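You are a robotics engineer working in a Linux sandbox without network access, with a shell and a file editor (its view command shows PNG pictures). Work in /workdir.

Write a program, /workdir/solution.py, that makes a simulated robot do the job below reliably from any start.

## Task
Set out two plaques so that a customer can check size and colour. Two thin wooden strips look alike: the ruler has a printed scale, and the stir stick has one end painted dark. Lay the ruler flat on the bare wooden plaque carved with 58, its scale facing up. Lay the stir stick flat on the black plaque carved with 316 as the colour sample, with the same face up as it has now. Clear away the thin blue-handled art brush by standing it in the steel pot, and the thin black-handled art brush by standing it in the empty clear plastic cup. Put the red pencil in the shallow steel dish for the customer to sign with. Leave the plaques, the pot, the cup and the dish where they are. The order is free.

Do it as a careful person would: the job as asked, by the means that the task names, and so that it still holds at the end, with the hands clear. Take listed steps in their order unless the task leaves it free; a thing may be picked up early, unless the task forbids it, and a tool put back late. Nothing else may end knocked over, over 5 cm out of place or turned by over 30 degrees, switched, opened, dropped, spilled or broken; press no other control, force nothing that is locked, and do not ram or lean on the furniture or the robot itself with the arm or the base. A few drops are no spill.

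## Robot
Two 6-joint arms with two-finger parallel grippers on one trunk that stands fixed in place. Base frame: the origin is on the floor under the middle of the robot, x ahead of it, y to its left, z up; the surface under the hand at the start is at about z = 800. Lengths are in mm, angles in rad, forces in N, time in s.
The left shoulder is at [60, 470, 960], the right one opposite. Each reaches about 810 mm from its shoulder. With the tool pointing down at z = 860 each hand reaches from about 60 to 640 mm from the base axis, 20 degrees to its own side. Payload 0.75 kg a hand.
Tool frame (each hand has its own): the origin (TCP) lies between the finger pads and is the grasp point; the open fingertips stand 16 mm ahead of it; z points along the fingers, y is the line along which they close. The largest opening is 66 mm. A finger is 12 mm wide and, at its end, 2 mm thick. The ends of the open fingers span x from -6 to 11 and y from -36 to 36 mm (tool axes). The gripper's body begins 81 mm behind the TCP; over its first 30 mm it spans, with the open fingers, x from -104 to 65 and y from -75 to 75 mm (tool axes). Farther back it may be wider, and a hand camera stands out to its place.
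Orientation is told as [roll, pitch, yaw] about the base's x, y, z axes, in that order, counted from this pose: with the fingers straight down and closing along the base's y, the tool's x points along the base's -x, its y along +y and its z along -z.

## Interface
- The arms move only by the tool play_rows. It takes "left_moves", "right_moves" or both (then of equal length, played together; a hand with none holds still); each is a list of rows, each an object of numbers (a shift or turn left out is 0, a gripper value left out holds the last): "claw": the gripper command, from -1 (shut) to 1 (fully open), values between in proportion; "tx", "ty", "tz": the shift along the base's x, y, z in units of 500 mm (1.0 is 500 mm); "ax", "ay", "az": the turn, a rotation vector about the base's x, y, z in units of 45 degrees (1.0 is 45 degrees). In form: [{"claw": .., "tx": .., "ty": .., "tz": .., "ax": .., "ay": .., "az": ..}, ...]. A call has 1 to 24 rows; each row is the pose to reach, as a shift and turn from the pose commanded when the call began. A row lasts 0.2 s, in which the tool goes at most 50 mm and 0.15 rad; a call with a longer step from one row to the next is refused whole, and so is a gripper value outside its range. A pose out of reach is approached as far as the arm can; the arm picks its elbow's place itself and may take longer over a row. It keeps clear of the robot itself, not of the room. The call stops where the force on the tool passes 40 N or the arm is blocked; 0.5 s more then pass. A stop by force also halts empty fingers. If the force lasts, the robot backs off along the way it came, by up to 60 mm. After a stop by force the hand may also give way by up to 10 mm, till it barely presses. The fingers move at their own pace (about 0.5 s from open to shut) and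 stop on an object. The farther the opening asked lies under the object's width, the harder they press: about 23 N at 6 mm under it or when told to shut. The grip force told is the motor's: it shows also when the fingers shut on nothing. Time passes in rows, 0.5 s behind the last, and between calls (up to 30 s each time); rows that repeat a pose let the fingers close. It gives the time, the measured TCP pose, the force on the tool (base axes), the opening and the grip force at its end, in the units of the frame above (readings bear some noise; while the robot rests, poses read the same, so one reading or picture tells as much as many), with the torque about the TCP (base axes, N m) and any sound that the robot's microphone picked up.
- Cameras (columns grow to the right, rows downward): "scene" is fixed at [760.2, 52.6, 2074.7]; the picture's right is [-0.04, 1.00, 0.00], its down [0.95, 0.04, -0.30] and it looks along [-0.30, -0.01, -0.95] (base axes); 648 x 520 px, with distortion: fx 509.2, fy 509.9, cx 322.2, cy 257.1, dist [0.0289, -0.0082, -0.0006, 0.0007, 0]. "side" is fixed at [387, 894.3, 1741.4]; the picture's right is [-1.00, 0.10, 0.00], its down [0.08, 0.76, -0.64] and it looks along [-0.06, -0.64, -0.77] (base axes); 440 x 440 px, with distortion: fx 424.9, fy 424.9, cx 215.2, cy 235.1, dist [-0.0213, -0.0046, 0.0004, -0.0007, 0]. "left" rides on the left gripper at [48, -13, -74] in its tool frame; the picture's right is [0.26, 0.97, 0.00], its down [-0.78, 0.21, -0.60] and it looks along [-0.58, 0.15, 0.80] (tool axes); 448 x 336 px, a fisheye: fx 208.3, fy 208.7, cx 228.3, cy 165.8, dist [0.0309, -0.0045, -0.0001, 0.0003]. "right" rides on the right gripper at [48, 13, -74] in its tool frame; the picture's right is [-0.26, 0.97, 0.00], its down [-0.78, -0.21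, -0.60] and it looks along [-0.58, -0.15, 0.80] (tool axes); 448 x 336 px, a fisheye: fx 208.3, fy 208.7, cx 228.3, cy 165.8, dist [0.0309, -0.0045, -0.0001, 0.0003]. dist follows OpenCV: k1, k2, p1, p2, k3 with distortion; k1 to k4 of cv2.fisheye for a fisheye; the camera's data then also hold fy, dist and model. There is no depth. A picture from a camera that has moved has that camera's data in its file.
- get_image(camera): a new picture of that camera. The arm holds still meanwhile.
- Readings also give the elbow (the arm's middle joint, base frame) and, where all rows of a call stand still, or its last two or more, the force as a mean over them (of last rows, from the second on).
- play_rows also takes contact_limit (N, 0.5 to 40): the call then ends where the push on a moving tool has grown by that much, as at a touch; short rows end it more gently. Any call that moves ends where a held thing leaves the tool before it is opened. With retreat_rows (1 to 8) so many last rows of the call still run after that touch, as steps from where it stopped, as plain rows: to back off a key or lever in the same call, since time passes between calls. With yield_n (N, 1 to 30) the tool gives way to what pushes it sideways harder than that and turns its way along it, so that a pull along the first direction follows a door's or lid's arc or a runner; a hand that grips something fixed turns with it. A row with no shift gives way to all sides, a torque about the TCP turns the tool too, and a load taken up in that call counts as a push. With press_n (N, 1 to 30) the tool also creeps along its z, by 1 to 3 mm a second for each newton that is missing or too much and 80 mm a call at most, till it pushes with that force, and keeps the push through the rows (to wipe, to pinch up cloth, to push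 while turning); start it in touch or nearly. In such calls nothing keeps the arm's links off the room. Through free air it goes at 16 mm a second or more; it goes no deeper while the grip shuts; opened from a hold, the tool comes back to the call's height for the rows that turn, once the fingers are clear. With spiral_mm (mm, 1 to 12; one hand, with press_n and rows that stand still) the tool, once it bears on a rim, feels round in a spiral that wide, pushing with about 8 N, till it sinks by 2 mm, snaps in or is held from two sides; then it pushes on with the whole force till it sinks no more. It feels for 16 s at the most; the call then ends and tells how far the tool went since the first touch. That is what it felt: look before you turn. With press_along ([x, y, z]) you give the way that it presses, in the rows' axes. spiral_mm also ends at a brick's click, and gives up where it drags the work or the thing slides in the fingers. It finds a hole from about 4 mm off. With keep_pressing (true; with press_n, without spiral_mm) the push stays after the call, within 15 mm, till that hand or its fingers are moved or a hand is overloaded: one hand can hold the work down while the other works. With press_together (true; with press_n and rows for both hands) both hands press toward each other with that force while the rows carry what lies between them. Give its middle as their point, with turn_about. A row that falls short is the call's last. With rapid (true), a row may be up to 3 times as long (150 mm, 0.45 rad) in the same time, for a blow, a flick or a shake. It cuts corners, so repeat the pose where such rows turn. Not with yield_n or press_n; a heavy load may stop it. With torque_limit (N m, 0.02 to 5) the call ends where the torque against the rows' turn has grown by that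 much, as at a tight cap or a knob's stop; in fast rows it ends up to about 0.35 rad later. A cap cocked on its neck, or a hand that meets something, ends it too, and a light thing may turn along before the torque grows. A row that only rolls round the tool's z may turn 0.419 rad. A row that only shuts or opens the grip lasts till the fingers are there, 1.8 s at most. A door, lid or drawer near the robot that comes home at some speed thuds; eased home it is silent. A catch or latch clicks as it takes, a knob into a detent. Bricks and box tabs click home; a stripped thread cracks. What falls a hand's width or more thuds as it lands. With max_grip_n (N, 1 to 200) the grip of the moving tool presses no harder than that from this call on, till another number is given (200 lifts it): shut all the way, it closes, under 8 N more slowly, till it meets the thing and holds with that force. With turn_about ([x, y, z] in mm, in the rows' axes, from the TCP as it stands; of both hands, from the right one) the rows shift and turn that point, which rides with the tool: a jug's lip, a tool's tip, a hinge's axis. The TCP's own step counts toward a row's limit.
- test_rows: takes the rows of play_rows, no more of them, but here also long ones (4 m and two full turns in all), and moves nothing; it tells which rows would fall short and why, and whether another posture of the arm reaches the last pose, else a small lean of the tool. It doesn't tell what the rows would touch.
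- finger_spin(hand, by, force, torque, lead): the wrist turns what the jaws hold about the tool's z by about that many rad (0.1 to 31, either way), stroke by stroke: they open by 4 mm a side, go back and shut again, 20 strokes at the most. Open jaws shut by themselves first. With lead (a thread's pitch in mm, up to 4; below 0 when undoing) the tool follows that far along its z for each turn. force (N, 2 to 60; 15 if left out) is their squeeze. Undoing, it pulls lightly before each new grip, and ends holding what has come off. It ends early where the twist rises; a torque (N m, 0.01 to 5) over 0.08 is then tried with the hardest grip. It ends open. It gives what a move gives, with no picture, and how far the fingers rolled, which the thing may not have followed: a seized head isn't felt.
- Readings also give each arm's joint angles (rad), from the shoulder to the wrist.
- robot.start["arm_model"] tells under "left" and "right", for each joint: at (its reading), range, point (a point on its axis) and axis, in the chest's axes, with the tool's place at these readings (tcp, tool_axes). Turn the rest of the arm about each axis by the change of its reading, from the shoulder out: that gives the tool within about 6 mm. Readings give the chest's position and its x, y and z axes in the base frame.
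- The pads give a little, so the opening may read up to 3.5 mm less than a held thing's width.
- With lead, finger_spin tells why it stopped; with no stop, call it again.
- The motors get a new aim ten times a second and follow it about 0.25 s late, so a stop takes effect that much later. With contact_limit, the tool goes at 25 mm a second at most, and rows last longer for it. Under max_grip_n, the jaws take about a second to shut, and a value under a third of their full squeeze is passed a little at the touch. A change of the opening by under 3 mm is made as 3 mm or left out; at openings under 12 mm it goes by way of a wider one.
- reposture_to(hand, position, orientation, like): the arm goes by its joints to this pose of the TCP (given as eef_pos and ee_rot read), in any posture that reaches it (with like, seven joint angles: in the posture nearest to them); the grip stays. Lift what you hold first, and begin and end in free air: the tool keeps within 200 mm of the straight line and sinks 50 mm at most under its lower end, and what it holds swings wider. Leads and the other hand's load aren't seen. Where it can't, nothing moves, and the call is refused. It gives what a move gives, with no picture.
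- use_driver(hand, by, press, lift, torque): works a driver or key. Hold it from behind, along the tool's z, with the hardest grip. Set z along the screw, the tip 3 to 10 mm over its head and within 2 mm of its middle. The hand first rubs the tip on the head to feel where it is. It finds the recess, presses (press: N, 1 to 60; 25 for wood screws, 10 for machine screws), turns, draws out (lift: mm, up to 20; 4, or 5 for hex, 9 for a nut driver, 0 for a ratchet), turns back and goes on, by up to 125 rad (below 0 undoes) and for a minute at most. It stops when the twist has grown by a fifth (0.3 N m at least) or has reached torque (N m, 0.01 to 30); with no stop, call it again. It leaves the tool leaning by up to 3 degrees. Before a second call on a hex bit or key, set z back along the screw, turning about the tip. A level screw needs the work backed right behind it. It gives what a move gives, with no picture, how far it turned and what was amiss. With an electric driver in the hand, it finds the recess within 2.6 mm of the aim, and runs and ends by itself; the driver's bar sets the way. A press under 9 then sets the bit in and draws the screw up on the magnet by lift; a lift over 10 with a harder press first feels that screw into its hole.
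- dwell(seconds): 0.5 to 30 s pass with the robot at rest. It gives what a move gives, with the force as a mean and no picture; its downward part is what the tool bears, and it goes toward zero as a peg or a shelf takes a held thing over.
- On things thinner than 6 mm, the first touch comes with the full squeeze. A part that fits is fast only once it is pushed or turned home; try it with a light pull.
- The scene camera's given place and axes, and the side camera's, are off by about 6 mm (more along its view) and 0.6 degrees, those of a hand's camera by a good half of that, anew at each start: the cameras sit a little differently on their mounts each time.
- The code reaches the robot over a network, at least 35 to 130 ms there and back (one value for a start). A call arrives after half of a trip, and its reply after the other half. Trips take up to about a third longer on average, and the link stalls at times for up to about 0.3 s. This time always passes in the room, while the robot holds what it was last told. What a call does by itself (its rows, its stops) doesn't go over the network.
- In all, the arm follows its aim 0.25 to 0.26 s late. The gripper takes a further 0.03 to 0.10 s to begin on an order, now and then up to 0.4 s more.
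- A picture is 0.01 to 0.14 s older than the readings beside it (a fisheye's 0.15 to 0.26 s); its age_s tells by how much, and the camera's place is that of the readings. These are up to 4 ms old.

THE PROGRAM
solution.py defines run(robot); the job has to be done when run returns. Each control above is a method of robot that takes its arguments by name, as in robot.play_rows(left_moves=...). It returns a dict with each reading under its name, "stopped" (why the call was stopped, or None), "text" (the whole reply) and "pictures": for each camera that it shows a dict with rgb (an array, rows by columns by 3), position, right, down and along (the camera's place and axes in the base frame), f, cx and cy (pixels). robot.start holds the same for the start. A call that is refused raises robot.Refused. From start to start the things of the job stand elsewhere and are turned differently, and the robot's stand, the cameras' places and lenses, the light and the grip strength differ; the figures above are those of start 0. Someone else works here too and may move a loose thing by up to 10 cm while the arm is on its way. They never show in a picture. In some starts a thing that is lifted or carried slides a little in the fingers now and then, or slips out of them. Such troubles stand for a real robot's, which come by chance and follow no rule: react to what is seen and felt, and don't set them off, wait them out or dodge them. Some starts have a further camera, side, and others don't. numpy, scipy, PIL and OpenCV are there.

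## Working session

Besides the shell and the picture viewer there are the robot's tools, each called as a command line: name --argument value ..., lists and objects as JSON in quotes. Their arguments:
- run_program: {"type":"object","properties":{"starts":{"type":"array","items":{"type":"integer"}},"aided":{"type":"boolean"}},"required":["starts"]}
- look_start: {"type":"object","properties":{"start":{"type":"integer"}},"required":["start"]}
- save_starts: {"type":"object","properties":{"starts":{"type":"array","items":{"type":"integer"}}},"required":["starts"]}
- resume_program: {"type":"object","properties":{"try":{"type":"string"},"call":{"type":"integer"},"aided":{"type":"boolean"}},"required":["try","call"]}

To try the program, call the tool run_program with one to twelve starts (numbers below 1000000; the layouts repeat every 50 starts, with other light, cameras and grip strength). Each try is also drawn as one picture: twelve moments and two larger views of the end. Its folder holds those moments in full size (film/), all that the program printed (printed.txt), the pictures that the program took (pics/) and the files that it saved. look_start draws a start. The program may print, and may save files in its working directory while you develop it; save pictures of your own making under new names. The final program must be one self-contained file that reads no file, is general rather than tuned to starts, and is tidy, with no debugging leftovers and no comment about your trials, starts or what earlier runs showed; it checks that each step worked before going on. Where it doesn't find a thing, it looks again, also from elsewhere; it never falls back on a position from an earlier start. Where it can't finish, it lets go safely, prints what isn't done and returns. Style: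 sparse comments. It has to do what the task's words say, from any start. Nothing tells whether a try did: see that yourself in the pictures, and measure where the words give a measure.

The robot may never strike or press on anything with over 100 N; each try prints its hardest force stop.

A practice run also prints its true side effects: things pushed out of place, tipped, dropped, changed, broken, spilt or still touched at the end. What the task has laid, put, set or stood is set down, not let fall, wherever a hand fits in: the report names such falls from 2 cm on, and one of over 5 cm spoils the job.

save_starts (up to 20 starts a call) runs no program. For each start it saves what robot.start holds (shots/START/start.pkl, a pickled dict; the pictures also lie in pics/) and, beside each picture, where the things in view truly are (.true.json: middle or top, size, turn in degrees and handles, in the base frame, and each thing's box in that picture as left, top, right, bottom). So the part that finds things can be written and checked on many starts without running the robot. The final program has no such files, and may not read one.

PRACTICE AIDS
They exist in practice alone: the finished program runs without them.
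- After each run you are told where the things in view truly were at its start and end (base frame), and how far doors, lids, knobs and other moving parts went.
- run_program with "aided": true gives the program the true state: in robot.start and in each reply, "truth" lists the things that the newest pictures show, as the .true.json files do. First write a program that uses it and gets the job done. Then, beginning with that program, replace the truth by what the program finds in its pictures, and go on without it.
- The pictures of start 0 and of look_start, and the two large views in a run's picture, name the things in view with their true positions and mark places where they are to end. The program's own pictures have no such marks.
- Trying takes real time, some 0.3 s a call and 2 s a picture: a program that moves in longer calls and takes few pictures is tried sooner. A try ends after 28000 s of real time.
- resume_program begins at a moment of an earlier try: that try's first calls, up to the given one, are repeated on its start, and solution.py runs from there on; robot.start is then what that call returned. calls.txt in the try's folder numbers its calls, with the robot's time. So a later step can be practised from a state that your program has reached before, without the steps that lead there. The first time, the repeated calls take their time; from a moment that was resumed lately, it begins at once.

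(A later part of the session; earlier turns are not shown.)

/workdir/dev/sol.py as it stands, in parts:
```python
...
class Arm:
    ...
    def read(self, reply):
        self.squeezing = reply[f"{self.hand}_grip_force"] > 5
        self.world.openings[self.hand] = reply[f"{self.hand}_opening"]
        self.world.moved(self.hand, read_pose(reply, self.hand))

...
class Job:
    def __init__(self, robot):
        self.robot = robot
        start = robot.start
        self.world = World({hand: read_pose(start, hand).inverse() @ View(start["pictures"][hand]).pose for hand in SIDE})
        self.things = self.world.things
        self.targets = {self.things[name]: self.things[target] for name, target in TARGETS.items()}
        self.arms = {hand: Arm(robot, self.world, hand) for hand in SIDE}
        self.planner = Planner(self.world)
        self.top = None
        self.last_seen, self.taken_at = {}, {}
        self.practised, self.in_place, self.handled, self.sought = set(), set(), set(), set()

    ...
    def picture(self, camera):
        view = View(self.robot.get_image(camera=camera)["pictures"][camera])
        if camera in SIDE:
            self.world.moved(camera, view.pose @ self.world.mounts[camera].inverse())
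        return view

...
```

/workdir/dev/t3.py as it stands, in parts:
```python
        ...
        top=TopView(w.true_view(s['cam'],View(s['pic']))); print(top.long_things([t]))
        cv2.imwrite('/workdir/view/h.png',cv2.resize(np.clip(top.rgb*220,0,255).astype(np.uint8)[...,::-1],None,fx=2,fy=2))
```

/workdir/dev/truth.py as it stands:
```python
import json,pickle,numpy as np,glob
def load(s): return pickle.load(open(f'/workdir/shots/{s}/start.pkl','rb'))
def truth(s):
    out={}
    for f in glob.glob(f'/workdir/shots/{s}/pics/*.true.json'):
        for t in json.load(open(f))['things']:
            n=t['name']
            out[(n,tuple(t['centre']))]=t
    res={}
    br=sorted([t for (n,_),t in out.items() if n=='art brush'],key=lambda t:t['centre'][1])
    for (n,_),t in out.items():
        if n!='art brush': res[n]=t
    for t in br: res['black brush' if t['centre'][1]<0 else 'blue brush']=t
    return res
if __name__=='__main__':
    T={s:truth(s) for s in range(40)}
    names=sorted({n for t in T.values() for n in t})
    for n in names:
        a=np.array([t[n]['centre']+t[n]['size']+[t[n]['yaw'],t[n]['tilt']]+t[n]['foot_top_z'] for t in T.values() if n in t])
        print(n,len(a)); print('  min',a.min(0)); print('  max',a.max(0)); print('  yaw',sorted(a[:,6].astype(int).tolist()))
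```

run_program --starts '[71,73,74,76,77,78,79,80,81,82,83,84]' --aided true

```text
start 71: the program ran to its end; ended at 191 s after 122 calls; force stops 0; side effects: none; picture: runs/020_start71/film.png
truly, at the start (base frame, mm): ruler middle [411.0, -338.0, 801.0], turned -82.0 degrees; bare plaque middle [610.0, -460.0, 809.0], turned 88.0 degrees; stir stick middle [446.0, 112.0, 802.0], turned 90.0 degrees; black plaque middle [560.0, 111.0, 809.0], turned -90.0 degrees; art brush middle [306.0, 273.0, 805.0], turned 136.0 degrees; brush pot middle [403.0, -96.0, 852.0], turned 90.0 degrees; art brush middle [298.0, -519.0, 805.0], turned 118.0 degrees; mixing cup middle [294.0, -216.0, 843.0], turned 66.0 degrees; pencil middle [301.0, -17.0, 804.0], turned 76.0 degrees; steel parts dish middle [353.0, 476.0, 820.0], turned 86.0 degrees
truly, at the end (base frame, mm): ruler middle [611.0, -459.0, 821.0], turned -92.0 degrees; bare plaque middle [610.0, -460.0, 809.0], turned 88.0 degrees; stir stick middle [561.0, 131.0, 821.0], turned 91.0 degrees; black plaque middle [560.0, 111.0, 809.0], turned -90.0 degrees; art brush middle [425.0, -111.0, 899.0], turned -32.0 degrees; brush pot middle [403.0, -96.0, 852.0], turned 90.0 degrees; art brush middle [253.0, -217.0, 891.0], turned -180.0 degrees; mixing cup middle [295.0, -216.0, 843.0], turned 66.0 degrees; pencil middle [325.0, 490.0, 832.0], turned 149.0 degrees; steel parts dish middle [353.0, 476.0, 820.0], turned 87.0 degrees

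start 73: the program ran to its end; ended at 210 s after 133 calls; force stops 0; side effects: none; picture: runs/020_start73/film.png
truly, at the start (base frame, mm): ruler middle [420.0, -370.0, 801.0], turned -90.0 degrees; bare plaque middle [590.0, -377.0, 809.0], turned 93.0 degrees; stir stick middle [420.0, 140.0, 802.0], turned -90.0 degrees; black plaque middle [560.0, 111.0, 809.0], turned -90.0 degrees; art brush middle [273.0, 265.0, 805.0], turned -71.0 degrees; brush pot middle [410.0, -112.0, 852.0], turned 117.0 degrees; art brush middle [317.0, -422.0, 805.0], turned -52.0 degrees; mixing cup middle [275.0, -147.0, 843.0], turned 178.0 degrees; pencil middle [311.0, 19.0, 804.0], turned -1.0 degrees; steel parts dish middle [459.0, 461.0, 820.0], turned 1.0 degrees
truly, at the end (base frame, mm): ruler middle [592.0, -374.0, 821.0], turned -87.0 degrees; bare plaque middle [590.0, -377.0, 809.0], turned 93.0 degrees; stir stick middle [550.0, 129.0, 821.0], turned -90.0 degrees; black plaque middle [560.0, 111.0, 809.0], turned -90.0 degrees; art brush middle [432.0, -127.0, 899.0], turned -31.0 degrees; brush pot middle [410.0, -112.0, 852.0], turned 117.0 degrees; art brush middle [284.0, -187.0, 890.0], turned -78.0 degrees; mixing cup middle [275.0, -146.0, 843.0], turned 178.0 degrees; pencil middle [436.0, 428.0, 834.0], turned 59.0 degrees; steel parts dish middle [459.0, 461.0, 820.0], turned 1.0 degrees

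start 74: the program ran to its end; ended at 255 s after 163 calls; force stops 0; side effects: none; picture: runs/020_start74/film.png
truly, at the start (base frame, mm): ruler middle [472.0, -553.0, 801.0], turned 83.0 degrees; bare plaque middle [665.0, -428.0, 809.0], turned 81.0 degrees; stir stick middle [492.0, 59.0, 802.0], turned -82.0 degrees; black plaque middle [610.0, 60.0, 809.0], turned -90.0 degrees; art brush middle [344.0, 198.0, 805.0], turned 80.0 degrees; brush pot middle [494.0, -212.0, 852.0], turned 154.0 degrees; art brush middle [315.0, -454.0, 805.0], turned 93.0 degrees; mixing cup middle [357.0, -276.0, 843.0], turned -5.0 degrees; pencil middle [371.0, -106.0, 804.0], turned 95.0 degrees; steel parts dish middle [484.0, 435.0, 820.0], turned 93.0 degrees
truly, at the end (base frame, mm): ruler middle [656.0, -435.0, 821.0], turned 81.0 degrees; bare plaque middle [665.0, -428.0, 809.0], turned 81.0 degrees; stir stick middle [592.0, 76.0, 821.0], turned -90.0 degrees; black plaque middle [610.0, 60.0, 809.0], turned -90.0 degrees; art brush middle [510.0, -233.0, 899.0], turned -51.0 degrees; brush pot middle [494.0, -212.0, 852.0], turned 154.0 degrees; art brush middle [318.0, -266.0, 891.0], turned 166.0 degrees; mixing cup middle [357.0, -276.0, 843.0], turned -5.0 degrees; pencil middle [450.0, 458.0, 834.0], turned 150.0 degrees; steel parts dish middle [484.0, 435.0, 820.0], turned 93.0 degrees
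truly, parts that move: right table drawer slides from 0 (shut) to 320 (open) mm: 0 at the start, 0 to 0 on the way, 0 at the end; middle table drawer slides from 0 (shut) to 320 (open) mm: 0 at the start, 0 to 0 on the way, 0 at the end
Trying again: the ruler is not where it was.

start 76: the program ran to its end; ended at 255 s after 162 calls; force stops 0; side effects: none; picture: runs/020_start76/film.png
truly, at the start (base frame, mm): ruler middle [500.0, -371.0, 801.0], turned -91.0 degrees; bare plaque middle [675.0, -394.0, 809.0], turned 100.0 degrees; stir stick middle [485.0, 129.0, 802.0], turned -103.0 degrees; black plaque middle [610.0, 111.0, 809.0], turned -90.0 degrees; art brush middle [363.0, 228.0, 805.0], turned 67.0 degrees; brush pot middle [483.0, -101.0, 852.0], turned -7.0 degrees; art brush middle [327.0, -409.0, 805.0], turned 109.0 degrees; mixing cup middle [387.0, -212.0, 843.0], turned 8.0 degrees; pencil middle [303.0, -133.0, 804.0], turned -85.0 degrees; steel parts dish middle [527.0, 445.0, 820.0], turned -33.0 degrees; right table drawer middle [511.0, -255.0, 701.0], slid to 0.0 (shut 0.0, open 320.0)
truly, at the end (base frame, mm): ruler middle [665.0, -396.0, 822.0], turned -80.0 degrees; bare plaque middle [675.0, -394.0, 809.0], turned 100.0 degrees; stir stick middle [603.0, 131.0, 821.0], turned -90.0 degrees; black plaque middle [610.0, 111.0, 809.0], turned -90.0 degrees; art brush middle [507.0, -108.0, 899.0], turned -14.0 degrees; brush pot middle [482.0, -101.0, 852.0], turned -7.0 degrees; art brush middle [351.0, -199.0, 890.0], turned 164.0 degrees; mixing cup middle [390.0, -212.0, 843.0], turned 9.0 degrees; pencil middle [490.0, 455.0, 833.0], turned -16.0 degrees; steel parts dish middle [527.0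, 445.0, 820.0], turned -33.0 degrees
truly, parts that move: right table drawer slides from 0 (shut) to 320 (open) mm: 0 at the start, 0 to 0 on the way, 0 at the end; middle table drawer slides from 0 (shut) to 320 (open) mm: 0 at the start, 0 to 0 on the way, 0 at the end
Trying again: the ruler is not where it was.

start 77: the program ran to its end; ended at 193 s after 128 calls; force stops 0; side effects: none; picture: runs/020_start77/film.png
truly, at the start (base frame, mm): ruler middle [420.0, -320.0, 801.0], turned -90.0 degrees; bare plaque middle [560.0, -300.0, 809.0], turned -90.0 degrees; stir stick middle [420.0, 190.0, 802.0], turned -90.0 degrees; black plaque middle [560.0, 161.0, 809.0], turned -90.0 degrees; art brush middle [308.0, 299.0, 805.0], turned 63.0 degrees; brush pot middle [433.0, -34.0, 852.0], turned 0.0 degrees; art brush middle [380.0, -430.0, 805.0], turned -96.0 degrees; mixing cup middle [302.0, -114.0, 843.0], turned -46.0 degrees; pencil middle [365.0, 79.0, 804.0], turned -87.0 degrees; steel parts dish middle [422.0, 554.0, 820.0], turned -147.0 degrees
truly, at the end (base frame, mm): ruler middle [559.0, -298.0, 821.0], turned -90.0 degrees; bare plaque middle [560.0, -300.0, 809.0], turned -90.0 degrees; stir stick middle [552.0, 166.0, 821.0], turned -90.0 degrees; black plaque middle [560.0, 161.0, 809.0], turned -90.0 degrees; art brush middle [458.0, -41.0, 899.0], turned -14.0 degrees; brush pot middle [433.0, -34.0, 852.0], turned 0.0 degrees; art brush middle [323.0, -149.0, 891.0], turned -61.0 degrees; mixing cup middle [302.0, -114.0, 843.0], turned -46.0 degrees; pencil middle [393.0, 568.0, 832.0], turned -30.0 degrees; steel parts dish middle [422.0, 554.0, 820.0], turned -147.0 degrees

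start 78: the program ran to its end; ended at 225 s after 135 calls; force stops 0; side effects: none; picture: runs/020_start78/film.png
truly, at the start (base frame, mm): ruler middle [484.0, -335.0, 801.0], turned -101.0 degrees; bare plaque middle [714.0, -341.0, 809.0], turned -87.0 degrees; stir stick middle [476.0, 201.0, 802.0], turned -92.0 degrees; black plaque middle [610.0, 160.0, 809.0], turned -90.0 degrees; art brush middle [351.0, 264.0, 805.0], turned 127.0 degrees; brush pot middle [455.0, -64.0, 852.0], turned -91.0 degrees; art brush middle [320.0, -421.0, 805.0], turned 88.0 degrees; mixing cup middle [381.0, -171.0, 843.0], turned 176.0 degrees; pencil middle [382.0, 79.0, 804.0], turned -64.0 degrees; steel parts dish middle [520.0, 559.0, 820.0], turned 49.0 degrees
truly, at the end (base frame, mm): ruler middle [694.0, -346.0, 821.0], turned -87.0 degrees; bare plaque middle [714.0, -341.0, 809.0], turned -87.0 degrees; stir stick middle [601.0, 178.0, 821.0], turned -90.0 degrees; black plaque middle [610.0, 160.0, 809.0], turned -90.0 degrees; art brush middle [477.0, -78.0, 899.0], turned -32.0 degrees; brush pot middle [455.0, -64.0, 852.0], turned -91.0 degrees; art brush middle [341.0, -161.0, 891.0], turned 166.0 degrees; mixing cup middle [381.0, -171.0, 843.0], turned 176.0 degrees; pencil middle [483.0, 558.0, 833.0], turned 0.0 degrees; steel parts dish middle [520.0, 559.0, 820.0], turned 49.0 degrees
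truly, parts that move: right table drawer slides from 0 (shut) to 320 (open) mm: 0 at the start, 0 to 0 on the way, 0 at the end; middle table drawer slides from 0 (shut) to 320 (open) mm: 0 at the start, 0 to 0 on the way, 0 at the end
Trying again: the ruler is not where it was.

start 79: the program ran to its end; ended at 216 s after 144 calls; force stops 0; side effects: none; picture: runs/020_start79/film.png
truly, at the start (base frame, mm): ruler middle [470.0, -320.0, 801.0], turned -90.0 degrees; bare plaque middle [614.0, -354.0, 809.0], turned 78.0 degrees; stir stick middle [470.0, 190.0, 802.0], turned -90.0 degrees; black plaque middle [596.0, 134.0, 809.0], turned 86.0 degrees; art brush middle [375.0, 351.0, 805.0], turned 76.0 degrees; brush pot middle [422.0, -24.0, 852.0], turned -166.0 degrees; art brush middle [389.0, -324.0, 805.0], turned -119.0 degrees; mixing cup middle [349.0, -146.0, 843.0], turned 175.0 degrees; pencil middle [360.0, 94.0, 804.0], turned -163.0 degrees; steel parts dish middle [524.0, 437.0, 820.0], turned 96.0 degrees
truly, at the end (base frame, mm): ruler middle [613.0, -359.0, 821.0], turned -102.0 degrees; bare plaque middle [614.0, -354.0, 809.0], turned 78.0 degrees; stir stick middle [589.0, 159.0, 821.0], turned -94.0 degrees; black plaque middle [596.0, 134.0, 809.0], turned 86.0 degrees; art brush middle [448.0, -29.0, 899.0], turned -11.0 degrees; brush pot middle [422.0, -24.0, 852.0], turned -166.0 degrees; art brush middle [354.0, -186.0, 890.0], turned -82.0 degrees; mixing cup middle [349.0, -145.0, 843.0], turned 175.0 degrees; pencil middle [519.0, 420.0, 834.0], turned -105.0 degrees; steel parts dish middle [525.0, 439.0, 820.0], turned 96.0 degrees
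truly, parts that move: right table drawer slides from 0 (shut) to 320 (open) mm: 0 at the start, 0 to 0 on the way, 0 at the end; middle table drawer slides from 0 (shut) to 320 (open) mm: 0 at the start, 0 to 0 on the way, 0 at the end
Trying again: the ruler is not where it was.

start 80: the program ran to its end; ended at 242 s after 153 calls; force stops 0; side effects: none; picture: runs/020_start80/film.png
truly, at the start (base frame, mm): ruler middle [453.0, -545.0, 801.0], turned -95.0 degrees; bare plaque middle [625.0, -389.0, 809.0], turned 88.0 degrees; stir stick middle [470.0, 90.0, 802.0], turned -90.0 degrees; black plaque middle [610.0, 61.0, 809.0], turned -90.0 degrees; art brush middle [363.0, 175.0, 805.0], turned 82.0 degrees; brush pot middle [461.0, -121.0, 852.0], turned -99.0 degrees; art brush middle [331.0, -525.0, 805.0], turned 105.0 degrees; mixing cup middle [340.0, -263.0, 843.0], turned 128.0 degrees; pencil middle [357.0, -82.0, 804.0], turned -88.0 degrees; steel parts dish middle [379.0, 408.0, 820.0], turned -162.0 degrees; wide foam brush middle [690.0, 378.0, 808.0], turned 78.0 degrees; wide foam brush head middle [708.0, 459.0, 812.0]
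truly, at the end (base frame, mm): ruler middle [626.0, -390.0, 821.0], turned -92.0 degrees; bare plaque middle [625.0, -389.0, 809.0], turned 88.0 degrees; stir stick middle [601.0, 85.0, 821.0], turned -90.0 degrees; black plaque middle [610.0, 61.0, 809.0], turned -90.0 degrees; art brush middle [483.0, -135.0, 899.0], turned -29.0 degrees; brush pot middle [461.0, -121.0, 852.0], turned -99.0 degrees; art brush middle [301.0, -252.0, 891.0], turned 165.0 degrees; mixing cup middle [341.0, -263.0, 843.0], turned 128.0 degrees; pencil middle [350.0, 427.0, 832.0], turned -31.0 degrees; steel parts dish middle [379.0, 408.0, 820.0], turned -162.0 degrees
truly, parts that move: right table drawer slides from 0 (shut) to 320 (open) mm: 0 at the start, 0 to 0 on the way, 0 at the end; left table drawer slides from 0 (shut) to 320 (open) mm: 0 at the start, 0 to 0 on the way, 0 at the end

start 81: the program ran to its end; ended at 224 s after 144 calls; force stops 0; side effects: none; picture: runs/020_start81/film.png
truly, at the start (base frame, mm): ruler middle [420.0, -420.0, 801.0], turned -90.0 degrees; bare plaque middle [560.0, -400.0, 809.0], turned -90.0 degrees; stir stick middle [429.0, 56.0, 802.0], turned 78.0 degrees; black plaque middle [560.0, 61.0, 809.0], turned -90.0 degrees; art brush middle [347.0, 219.0, 805.0], turned -93.0 degrees; brush pot middle [450.0, -160.0, 852.0], turned -90.0 degrees; art brush middle [309.0, -541.0, 805.0], turned 125.0 degrees; mixing cup middle [315.0, -291.0, 843.0], turned -145.0 degrees; pencil middle [314.0, -42.0, 804.0], turned 97.0 degrees; steel parts dish middle [462.0, 369.0, 820.0], turned -178.0 degrees
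truly, at the end (base frame, mm): ruler middle [560.0, -401.0, 821.0], turned -90.0 degrees; bare plaque middle [560.0, -400.0, 809.0], turned -90.0 degrees; stir stick middle [553.0, 77.0, 821.0], turned 90.0 degrees; black plaque middle [560.0, 61.0, 809.0], turned -90.0 degrees; art brush middle [469.0, -178.0, 899.0], turned -42.0 degrees; brush pot middle [450.0, -160.0, 852.0], turned -90.0 degrees; art brush middle [276.0, -280.0, 890.0], turned 163.0 degrees; mixing cup middle [315.0, -292.0, 843.0], turned -146.0 degrees; pencil middle [430.0, 383.0, 833.0], turned 151.0 degrees; steel parts dish middle [462.0, 369.0, 820.0], turned -178.0 degrees

start 82: the program ran to its end; ended at 202 s after 131 calls; force stops 0; side effects: none; picture: runs/020_start82/film.png
truly, at the start (base frame, mm): ruler middle [457.0, -462.0, 801.0], turned -90.0 degrees; bare plaque middle [598.0, -464.0, 809.0], turned 90.0 degrees; stir stick middle [420.0, 90.0, 802.0], turned -90.0 degrees; black plaque middle [571.0, 65.0, 809.0], turned -91.0 degrees; art brush middle [307.0, 231.0, 805.0], turned 53.0 degrees; brush pot middle [434.0, -131.0, 852.0], turned 63.0 degrees; art brush middle [339.0, -528.0, 805.0], turned 99.0 degrees; mixing cup middle [286.0, -256.0, 843.0], turned -121.0 degrees; pencil middle [291.0, -91.0, 804.0], turned -120.0 degrees; steel parts dish middle [474.0, 444.0, 820.0], turned 8.0 degrees
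truly, at the end (base frame, mm): ruler middle [597.0, -462.0, 821.0], turned -90.0 degrees; bare plaque middle [598.0, -464.0, 809.0], turned 90.0 degrees; stir stick middle [562.0, 96.0, 821.0], turned -91.0 degrees; black plaque middle [571.0, 65.0, 809.0], turned -91.0 degrees; art brush middle [456.0, -145.0, 899.0], turned -31.0 degrees; brush pot middle [434.0, -131.0, 852.0], turned 62.0 degrees; art brush middle [245.0, -258.0, 890.0], turned -176.0 degrees; mixing cup middle [286.0, -256.0, 843.0], turned -121.0 degrees; pencil middle [455.0, 475.0, 833.0], turned -60.0 degrees; steel parts dish middle [474.0, 444.0, 820.0], turned 8.0 degrees

start 83: the program ran to its end; ended at 245 s after 156 calls; force stops 0; side effects: none; picture: runs/020_start83/film.png
truly, at the start (base frame, mm): ruler middle [431.0, -362.0, 801.0], turned -84.0 degrees; bare plaque middle [587.0, -456.0, 809.0], turned -82.0 degrees; stir stick middle [429.0, 170.0, 802.0], turned -94.0 degrees; black plaque middle [560.0, 111.0, 809.0], turned -90.0 degrees; art brush middle [317.0, 147.0, 805.0], turned -99.0 degrees; brush pot middle [490.0, -153.0, 852.0], turned -93.0 degrees; art brush middle [334.0, -490.0, 805.0], turned 66.0 degrees; mixing cup middle [300.0, -215.0, 843.0], turned -34.0 degrees; pencil middle [309.0, -24.0, 804.0], turned -151.0 degrees; steel parts dish middle [420.0, 463.0, 820.0], turned 48.0 degrees
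truly, at the end (base frame, mm): ruler middle [586.0, -452.0, 821.0], turned -83.0 degrees; bare plaque middle [587.0, -456.0, 809.0], turned -82.0 degrees; stir stick middle [560.0, 118.0, 821.0], turned -90.0 degrees; black plaque middle [560.0, 111.0, 809.0], turned -90.0 degrees; art brush middle [516.0, -152.0, 899.0], turned 4.0 degrees; brush pot middle [490.0, -153.0, 852.0], turned -93.0 degrees; art brush middle [259.0, -213.0, 891.0], turned -180.0 degrees; mixing cup middle [301.0, -215.0, 843.0], turned -34.0 degrees; pencil middle [433.0, 501.0, 833.0], turned -106.0 degrees; steel parts dish middle [420.0, 463.0, 820.0], turned 48.0 degrees
Trying again: the blue brush has shifted in the fingers.

start 84: the program ran to its end; ended at 254 s after 158 calls; force stops 0; side effects: none; picture: runs/020_start84/film.png
truly, at the start (base frame, mm): ruler middle [420.0, -370.0, 801.0], turned -90.0 degrees; bare plaque middle [632.0, -386.0, 809.0], turned 84.0 degrees; stir stick middle [387.0, 143.0, 802.0], turned -90.0 degrees; black plaque middle [560.0, 111.0, 809.0], turned -90.0 degrees; art brush middle [312.0, 224.0, 805.0], turned 108.0 degrees; brush pot middle [489.0, -161.0, 852.0], turned 178.0 degrees; art brush middle [298.0, -478.0, 805.0], turned -120.0 degrees; mixing cup middle [300.0, -211.0, 843.0], turned 137.0 degrees; pencil middle [320.0, -44.0, 804.0], turned -74.0 degrees; steel parts dish middle [392.0, 451.0, 820.0], turned -166.0 degrees
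truly, at the end (base frame, mm): ruler middle [621.0, -386.0, 821.0], turned -96.0 degrees; bare plaque middle [632.0, -386.0, 809.0], turned 84.0 degrees; stir stick middle [550.0, 115.0, 821.0], turned -90.0 degrees; black plaque middle [560.0, 111.0, 809.0], turned -90.0 degrees; art brush middle [513.0, -173.0, 899.0], turned -26.0 degrees; brush pot middle [489.0, -161.0, 852.0], turned 178.0 degrees; art brush middle [312.0, -250.0, 890.0], turned -73.0 degrees; mixing cup middle [300.0, -211.0, 843.0], turned 137.0 degrees; pencil middle [352.0, 458.0, 834.0], turned -14.0 degrees; steel parts dish middle [392.0, 451.0, 820.0], turned -166.0 degrees
Trying again: the black brush is not where it was.
```

```bash
cd /workdir/runs; python - <<'EOF'
import pickle
st,calls,_=pickle.load(open('020_start76/calls.pkl','rb'))
last=None
for i,c in enumerate(calls):
    for t in c[2].get('truth',[]):
        if t['name']=='ruler':
            k=(tuple(t['centre']),t['yaw'],t['tilt'],tuple(t['foot_top_z']))
            if k!=last: print(i+1,c[0],k)
            last=k
EOF
grep -E "DELIVER ruler" -A14 020_start76/log.txt | cut -c1-200
```

```text
1 play_rows ((500.0, -371.0, 801.0), -91.0, 0, (800.0, 803.0))
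8 play_rows ((468.0, -438.0, 801.0), -91.0, 0, (800.0, 803.0))
24 play_rows ((466.0, -438.0, 802.0), -91.0, 0, (800.0, 803.0))
25 play_rows ((467.0, -439.0, 840.0), -91.0, 0, (838.0, 842.0))
27 play_rows ((663.0, -394.0, 863.0), -80.0, 14, (857.0, 869.0))
30 play_rows ((666.0, -398.0, 846.0), -80.0, 14, (840.0, 851.0))
31 play_rows ((665.0, -396.0, 831.0), -80.0, 14, (825.0, 837.0))
32 play_rows ((665.0, -396.0, 822.0), -80.0, 0, (820.0, 823.0))
[26] DELIVER ruler>bare plaque right cost 3 spot -2 pitch 0 flip 0 goal [ 0.  10.  27.3]
[27]  move r  [ 659. -388.  879.] err [-0.9  1.7 -1.3] [-0.   0.4  0.2] F [-25.4, -3.9, -1.5] o 32.7 t 47.6
[28] look right all:95/98 ruler:46/49 stirsti:4/4 e:3/3 barepla:37/37 blackpl:8/9  dr [-0.9 -0.4 -1.6][-0.1  0.1  0.2] grip [-2.4 -0.  -0.1][-0.1  0.  -0.1] est-true [-1.5  8.3 -1.5] tilt 0/14 yaw 101
[29] look scene all:392/402 stirsti:51/53 e:8/8 barepla:31/31 blackpl:49/49 bluebru:38/38 e:9/9 blackbr:31/32 e:8/9 pencil:22/22 e:6/6 pot:17/20 cup:37/39 dish:38/39 nearedg:58/58 sideedg:20/20 
[30]  move r  [ 660. -389.  858.] err [ 0.9 -1.6  1.2] [0.1 0.1 0.1] F [4.9, 0.7, 5.9] o 32.7 t 49.5
[31]  move r  [ 660. -389.  844.] err [-0.7  0.7  0.2] [-0.  -0.2  0.1] F [4.3, 0.6, 4.2] o 32.7 t 50.5
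[32]  jaws 45 -> 44.7 0.1 [ 658.2 -388.3  841.8] 
[33]  move r  [ 646. -391.  890.] err [1.4 1.9 2. ] [ 0.  -0.2  0. ] F [25.7, 2.5, -2.8] o 44.7 t 54.2
[34]  move r  [ 105. -225. 1100.] err [ 0.9 -3.1 -0.4] [-0.2 -0.4 -0.1] F [3.6, 11.0, 6.0] o 65.7 t 59.4
[35] look scene all:410/425 stirsti:51/53 e:8/8 barepla:41/45 blackpl:49/49 bluebru:38/38 e:9/9 blackbr:32/32 e:9/9 pencil:22/22 e:6/6 pot:17/20 cup:35/39 dish:38/39 nearedg:61/61 sideedg:26/26 
[35] FOUND {'ruler': [0.44, 677.51, -388.37, 1.73]}
[35] look scene all:411/425 stirsti:51/53 e:8/8 barepla:42/45 blackpl:49/49 bluebru:38/38 e:9/9 blackbr:32/32 e:9/9 pencil:22/22 e:6/6 pot:17/20 cup:35/39 dish:38/39 nearedg:61/61 sideedg:26/26 
[35] SURVEY ruler* [0. 8.] stir st [-4.  6.] bare pl [-2.  7.] black p [-4.  7.] blue br [-4.  6.] black b [-2.  6.] pencil [-2.  4.] pot [-3.  6.] cup [-2.  5.] dish [-6.  6.] shares 1.00 1.00
[35] PICK stir stick>black plaque left cost 6 spot -15 pitch 0 flip 1 goal [20.  10.  28.8]
[36]  move l  [ 476.  160. 1020.] err [-3.2 -0.1  0.2] [ 0.3  0.1 -0.3] F [-22.2, 15.9, -9.4] o 42.9 t 66.2
```

View /workdir/runs/020_start76/film.png

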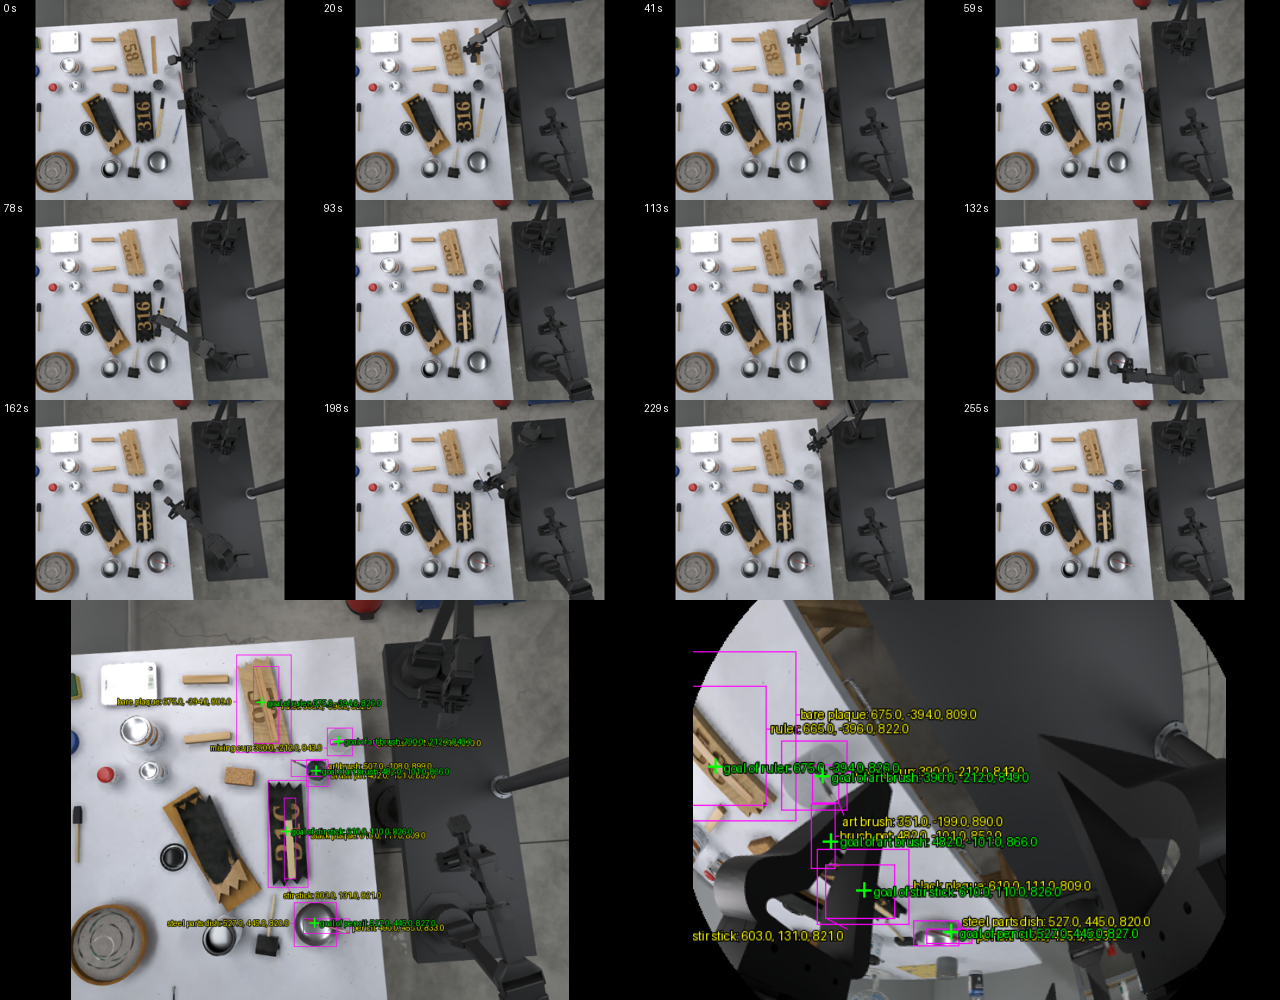

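```bash
cd /workdir/dev; python - <<'EOF'
from truth import *
import collections
c=collections.Counter()
for s in range(40):
    T=truth(s)
    for n in ('ruler','stir stick'): c[n,T[n]['tilt']]+=1
print(c)
import pickle,cv2,re,glob
ims=[]
seen=set()
for d in sorted(glob.glob('/workdir/runs/0[012][0-9]_start*'))[::-1]:
    n=int(d.split('start')[-1])%50
    try: L=open(d+'/log.txt').read()
    except: continue
    m=re.search(r'\[(\d+)\] DELIVER ruler',L)
    if n in seen or not m: continue
    seen.add(n); calls=pickle.load(open(d+'/calls.pkl','rb'))[1]; i=int(m[1])-1
    while calls[i][0]!='get_image': i-=1
    im=list(calls[i][2]['pictures'].values())[0]['rgb'][90:270,130:290,::-1].copy(); cv2.putText(im,str(n),(2,14),0,.5,(0,0,255),1); ims.append(im)
print(len(ims)); ims+= [ims[0]*0]*(-len(ims)%8)
cv2.imwrite('/workdir/view/h.png',np.vstack([np.hstack(ims[i:i+8]) for i in range(0,len(ims),8)]))
EOF
```

```text
Counter({('ruler', 0): 40, ('stir stick', 0): 40})
40
```

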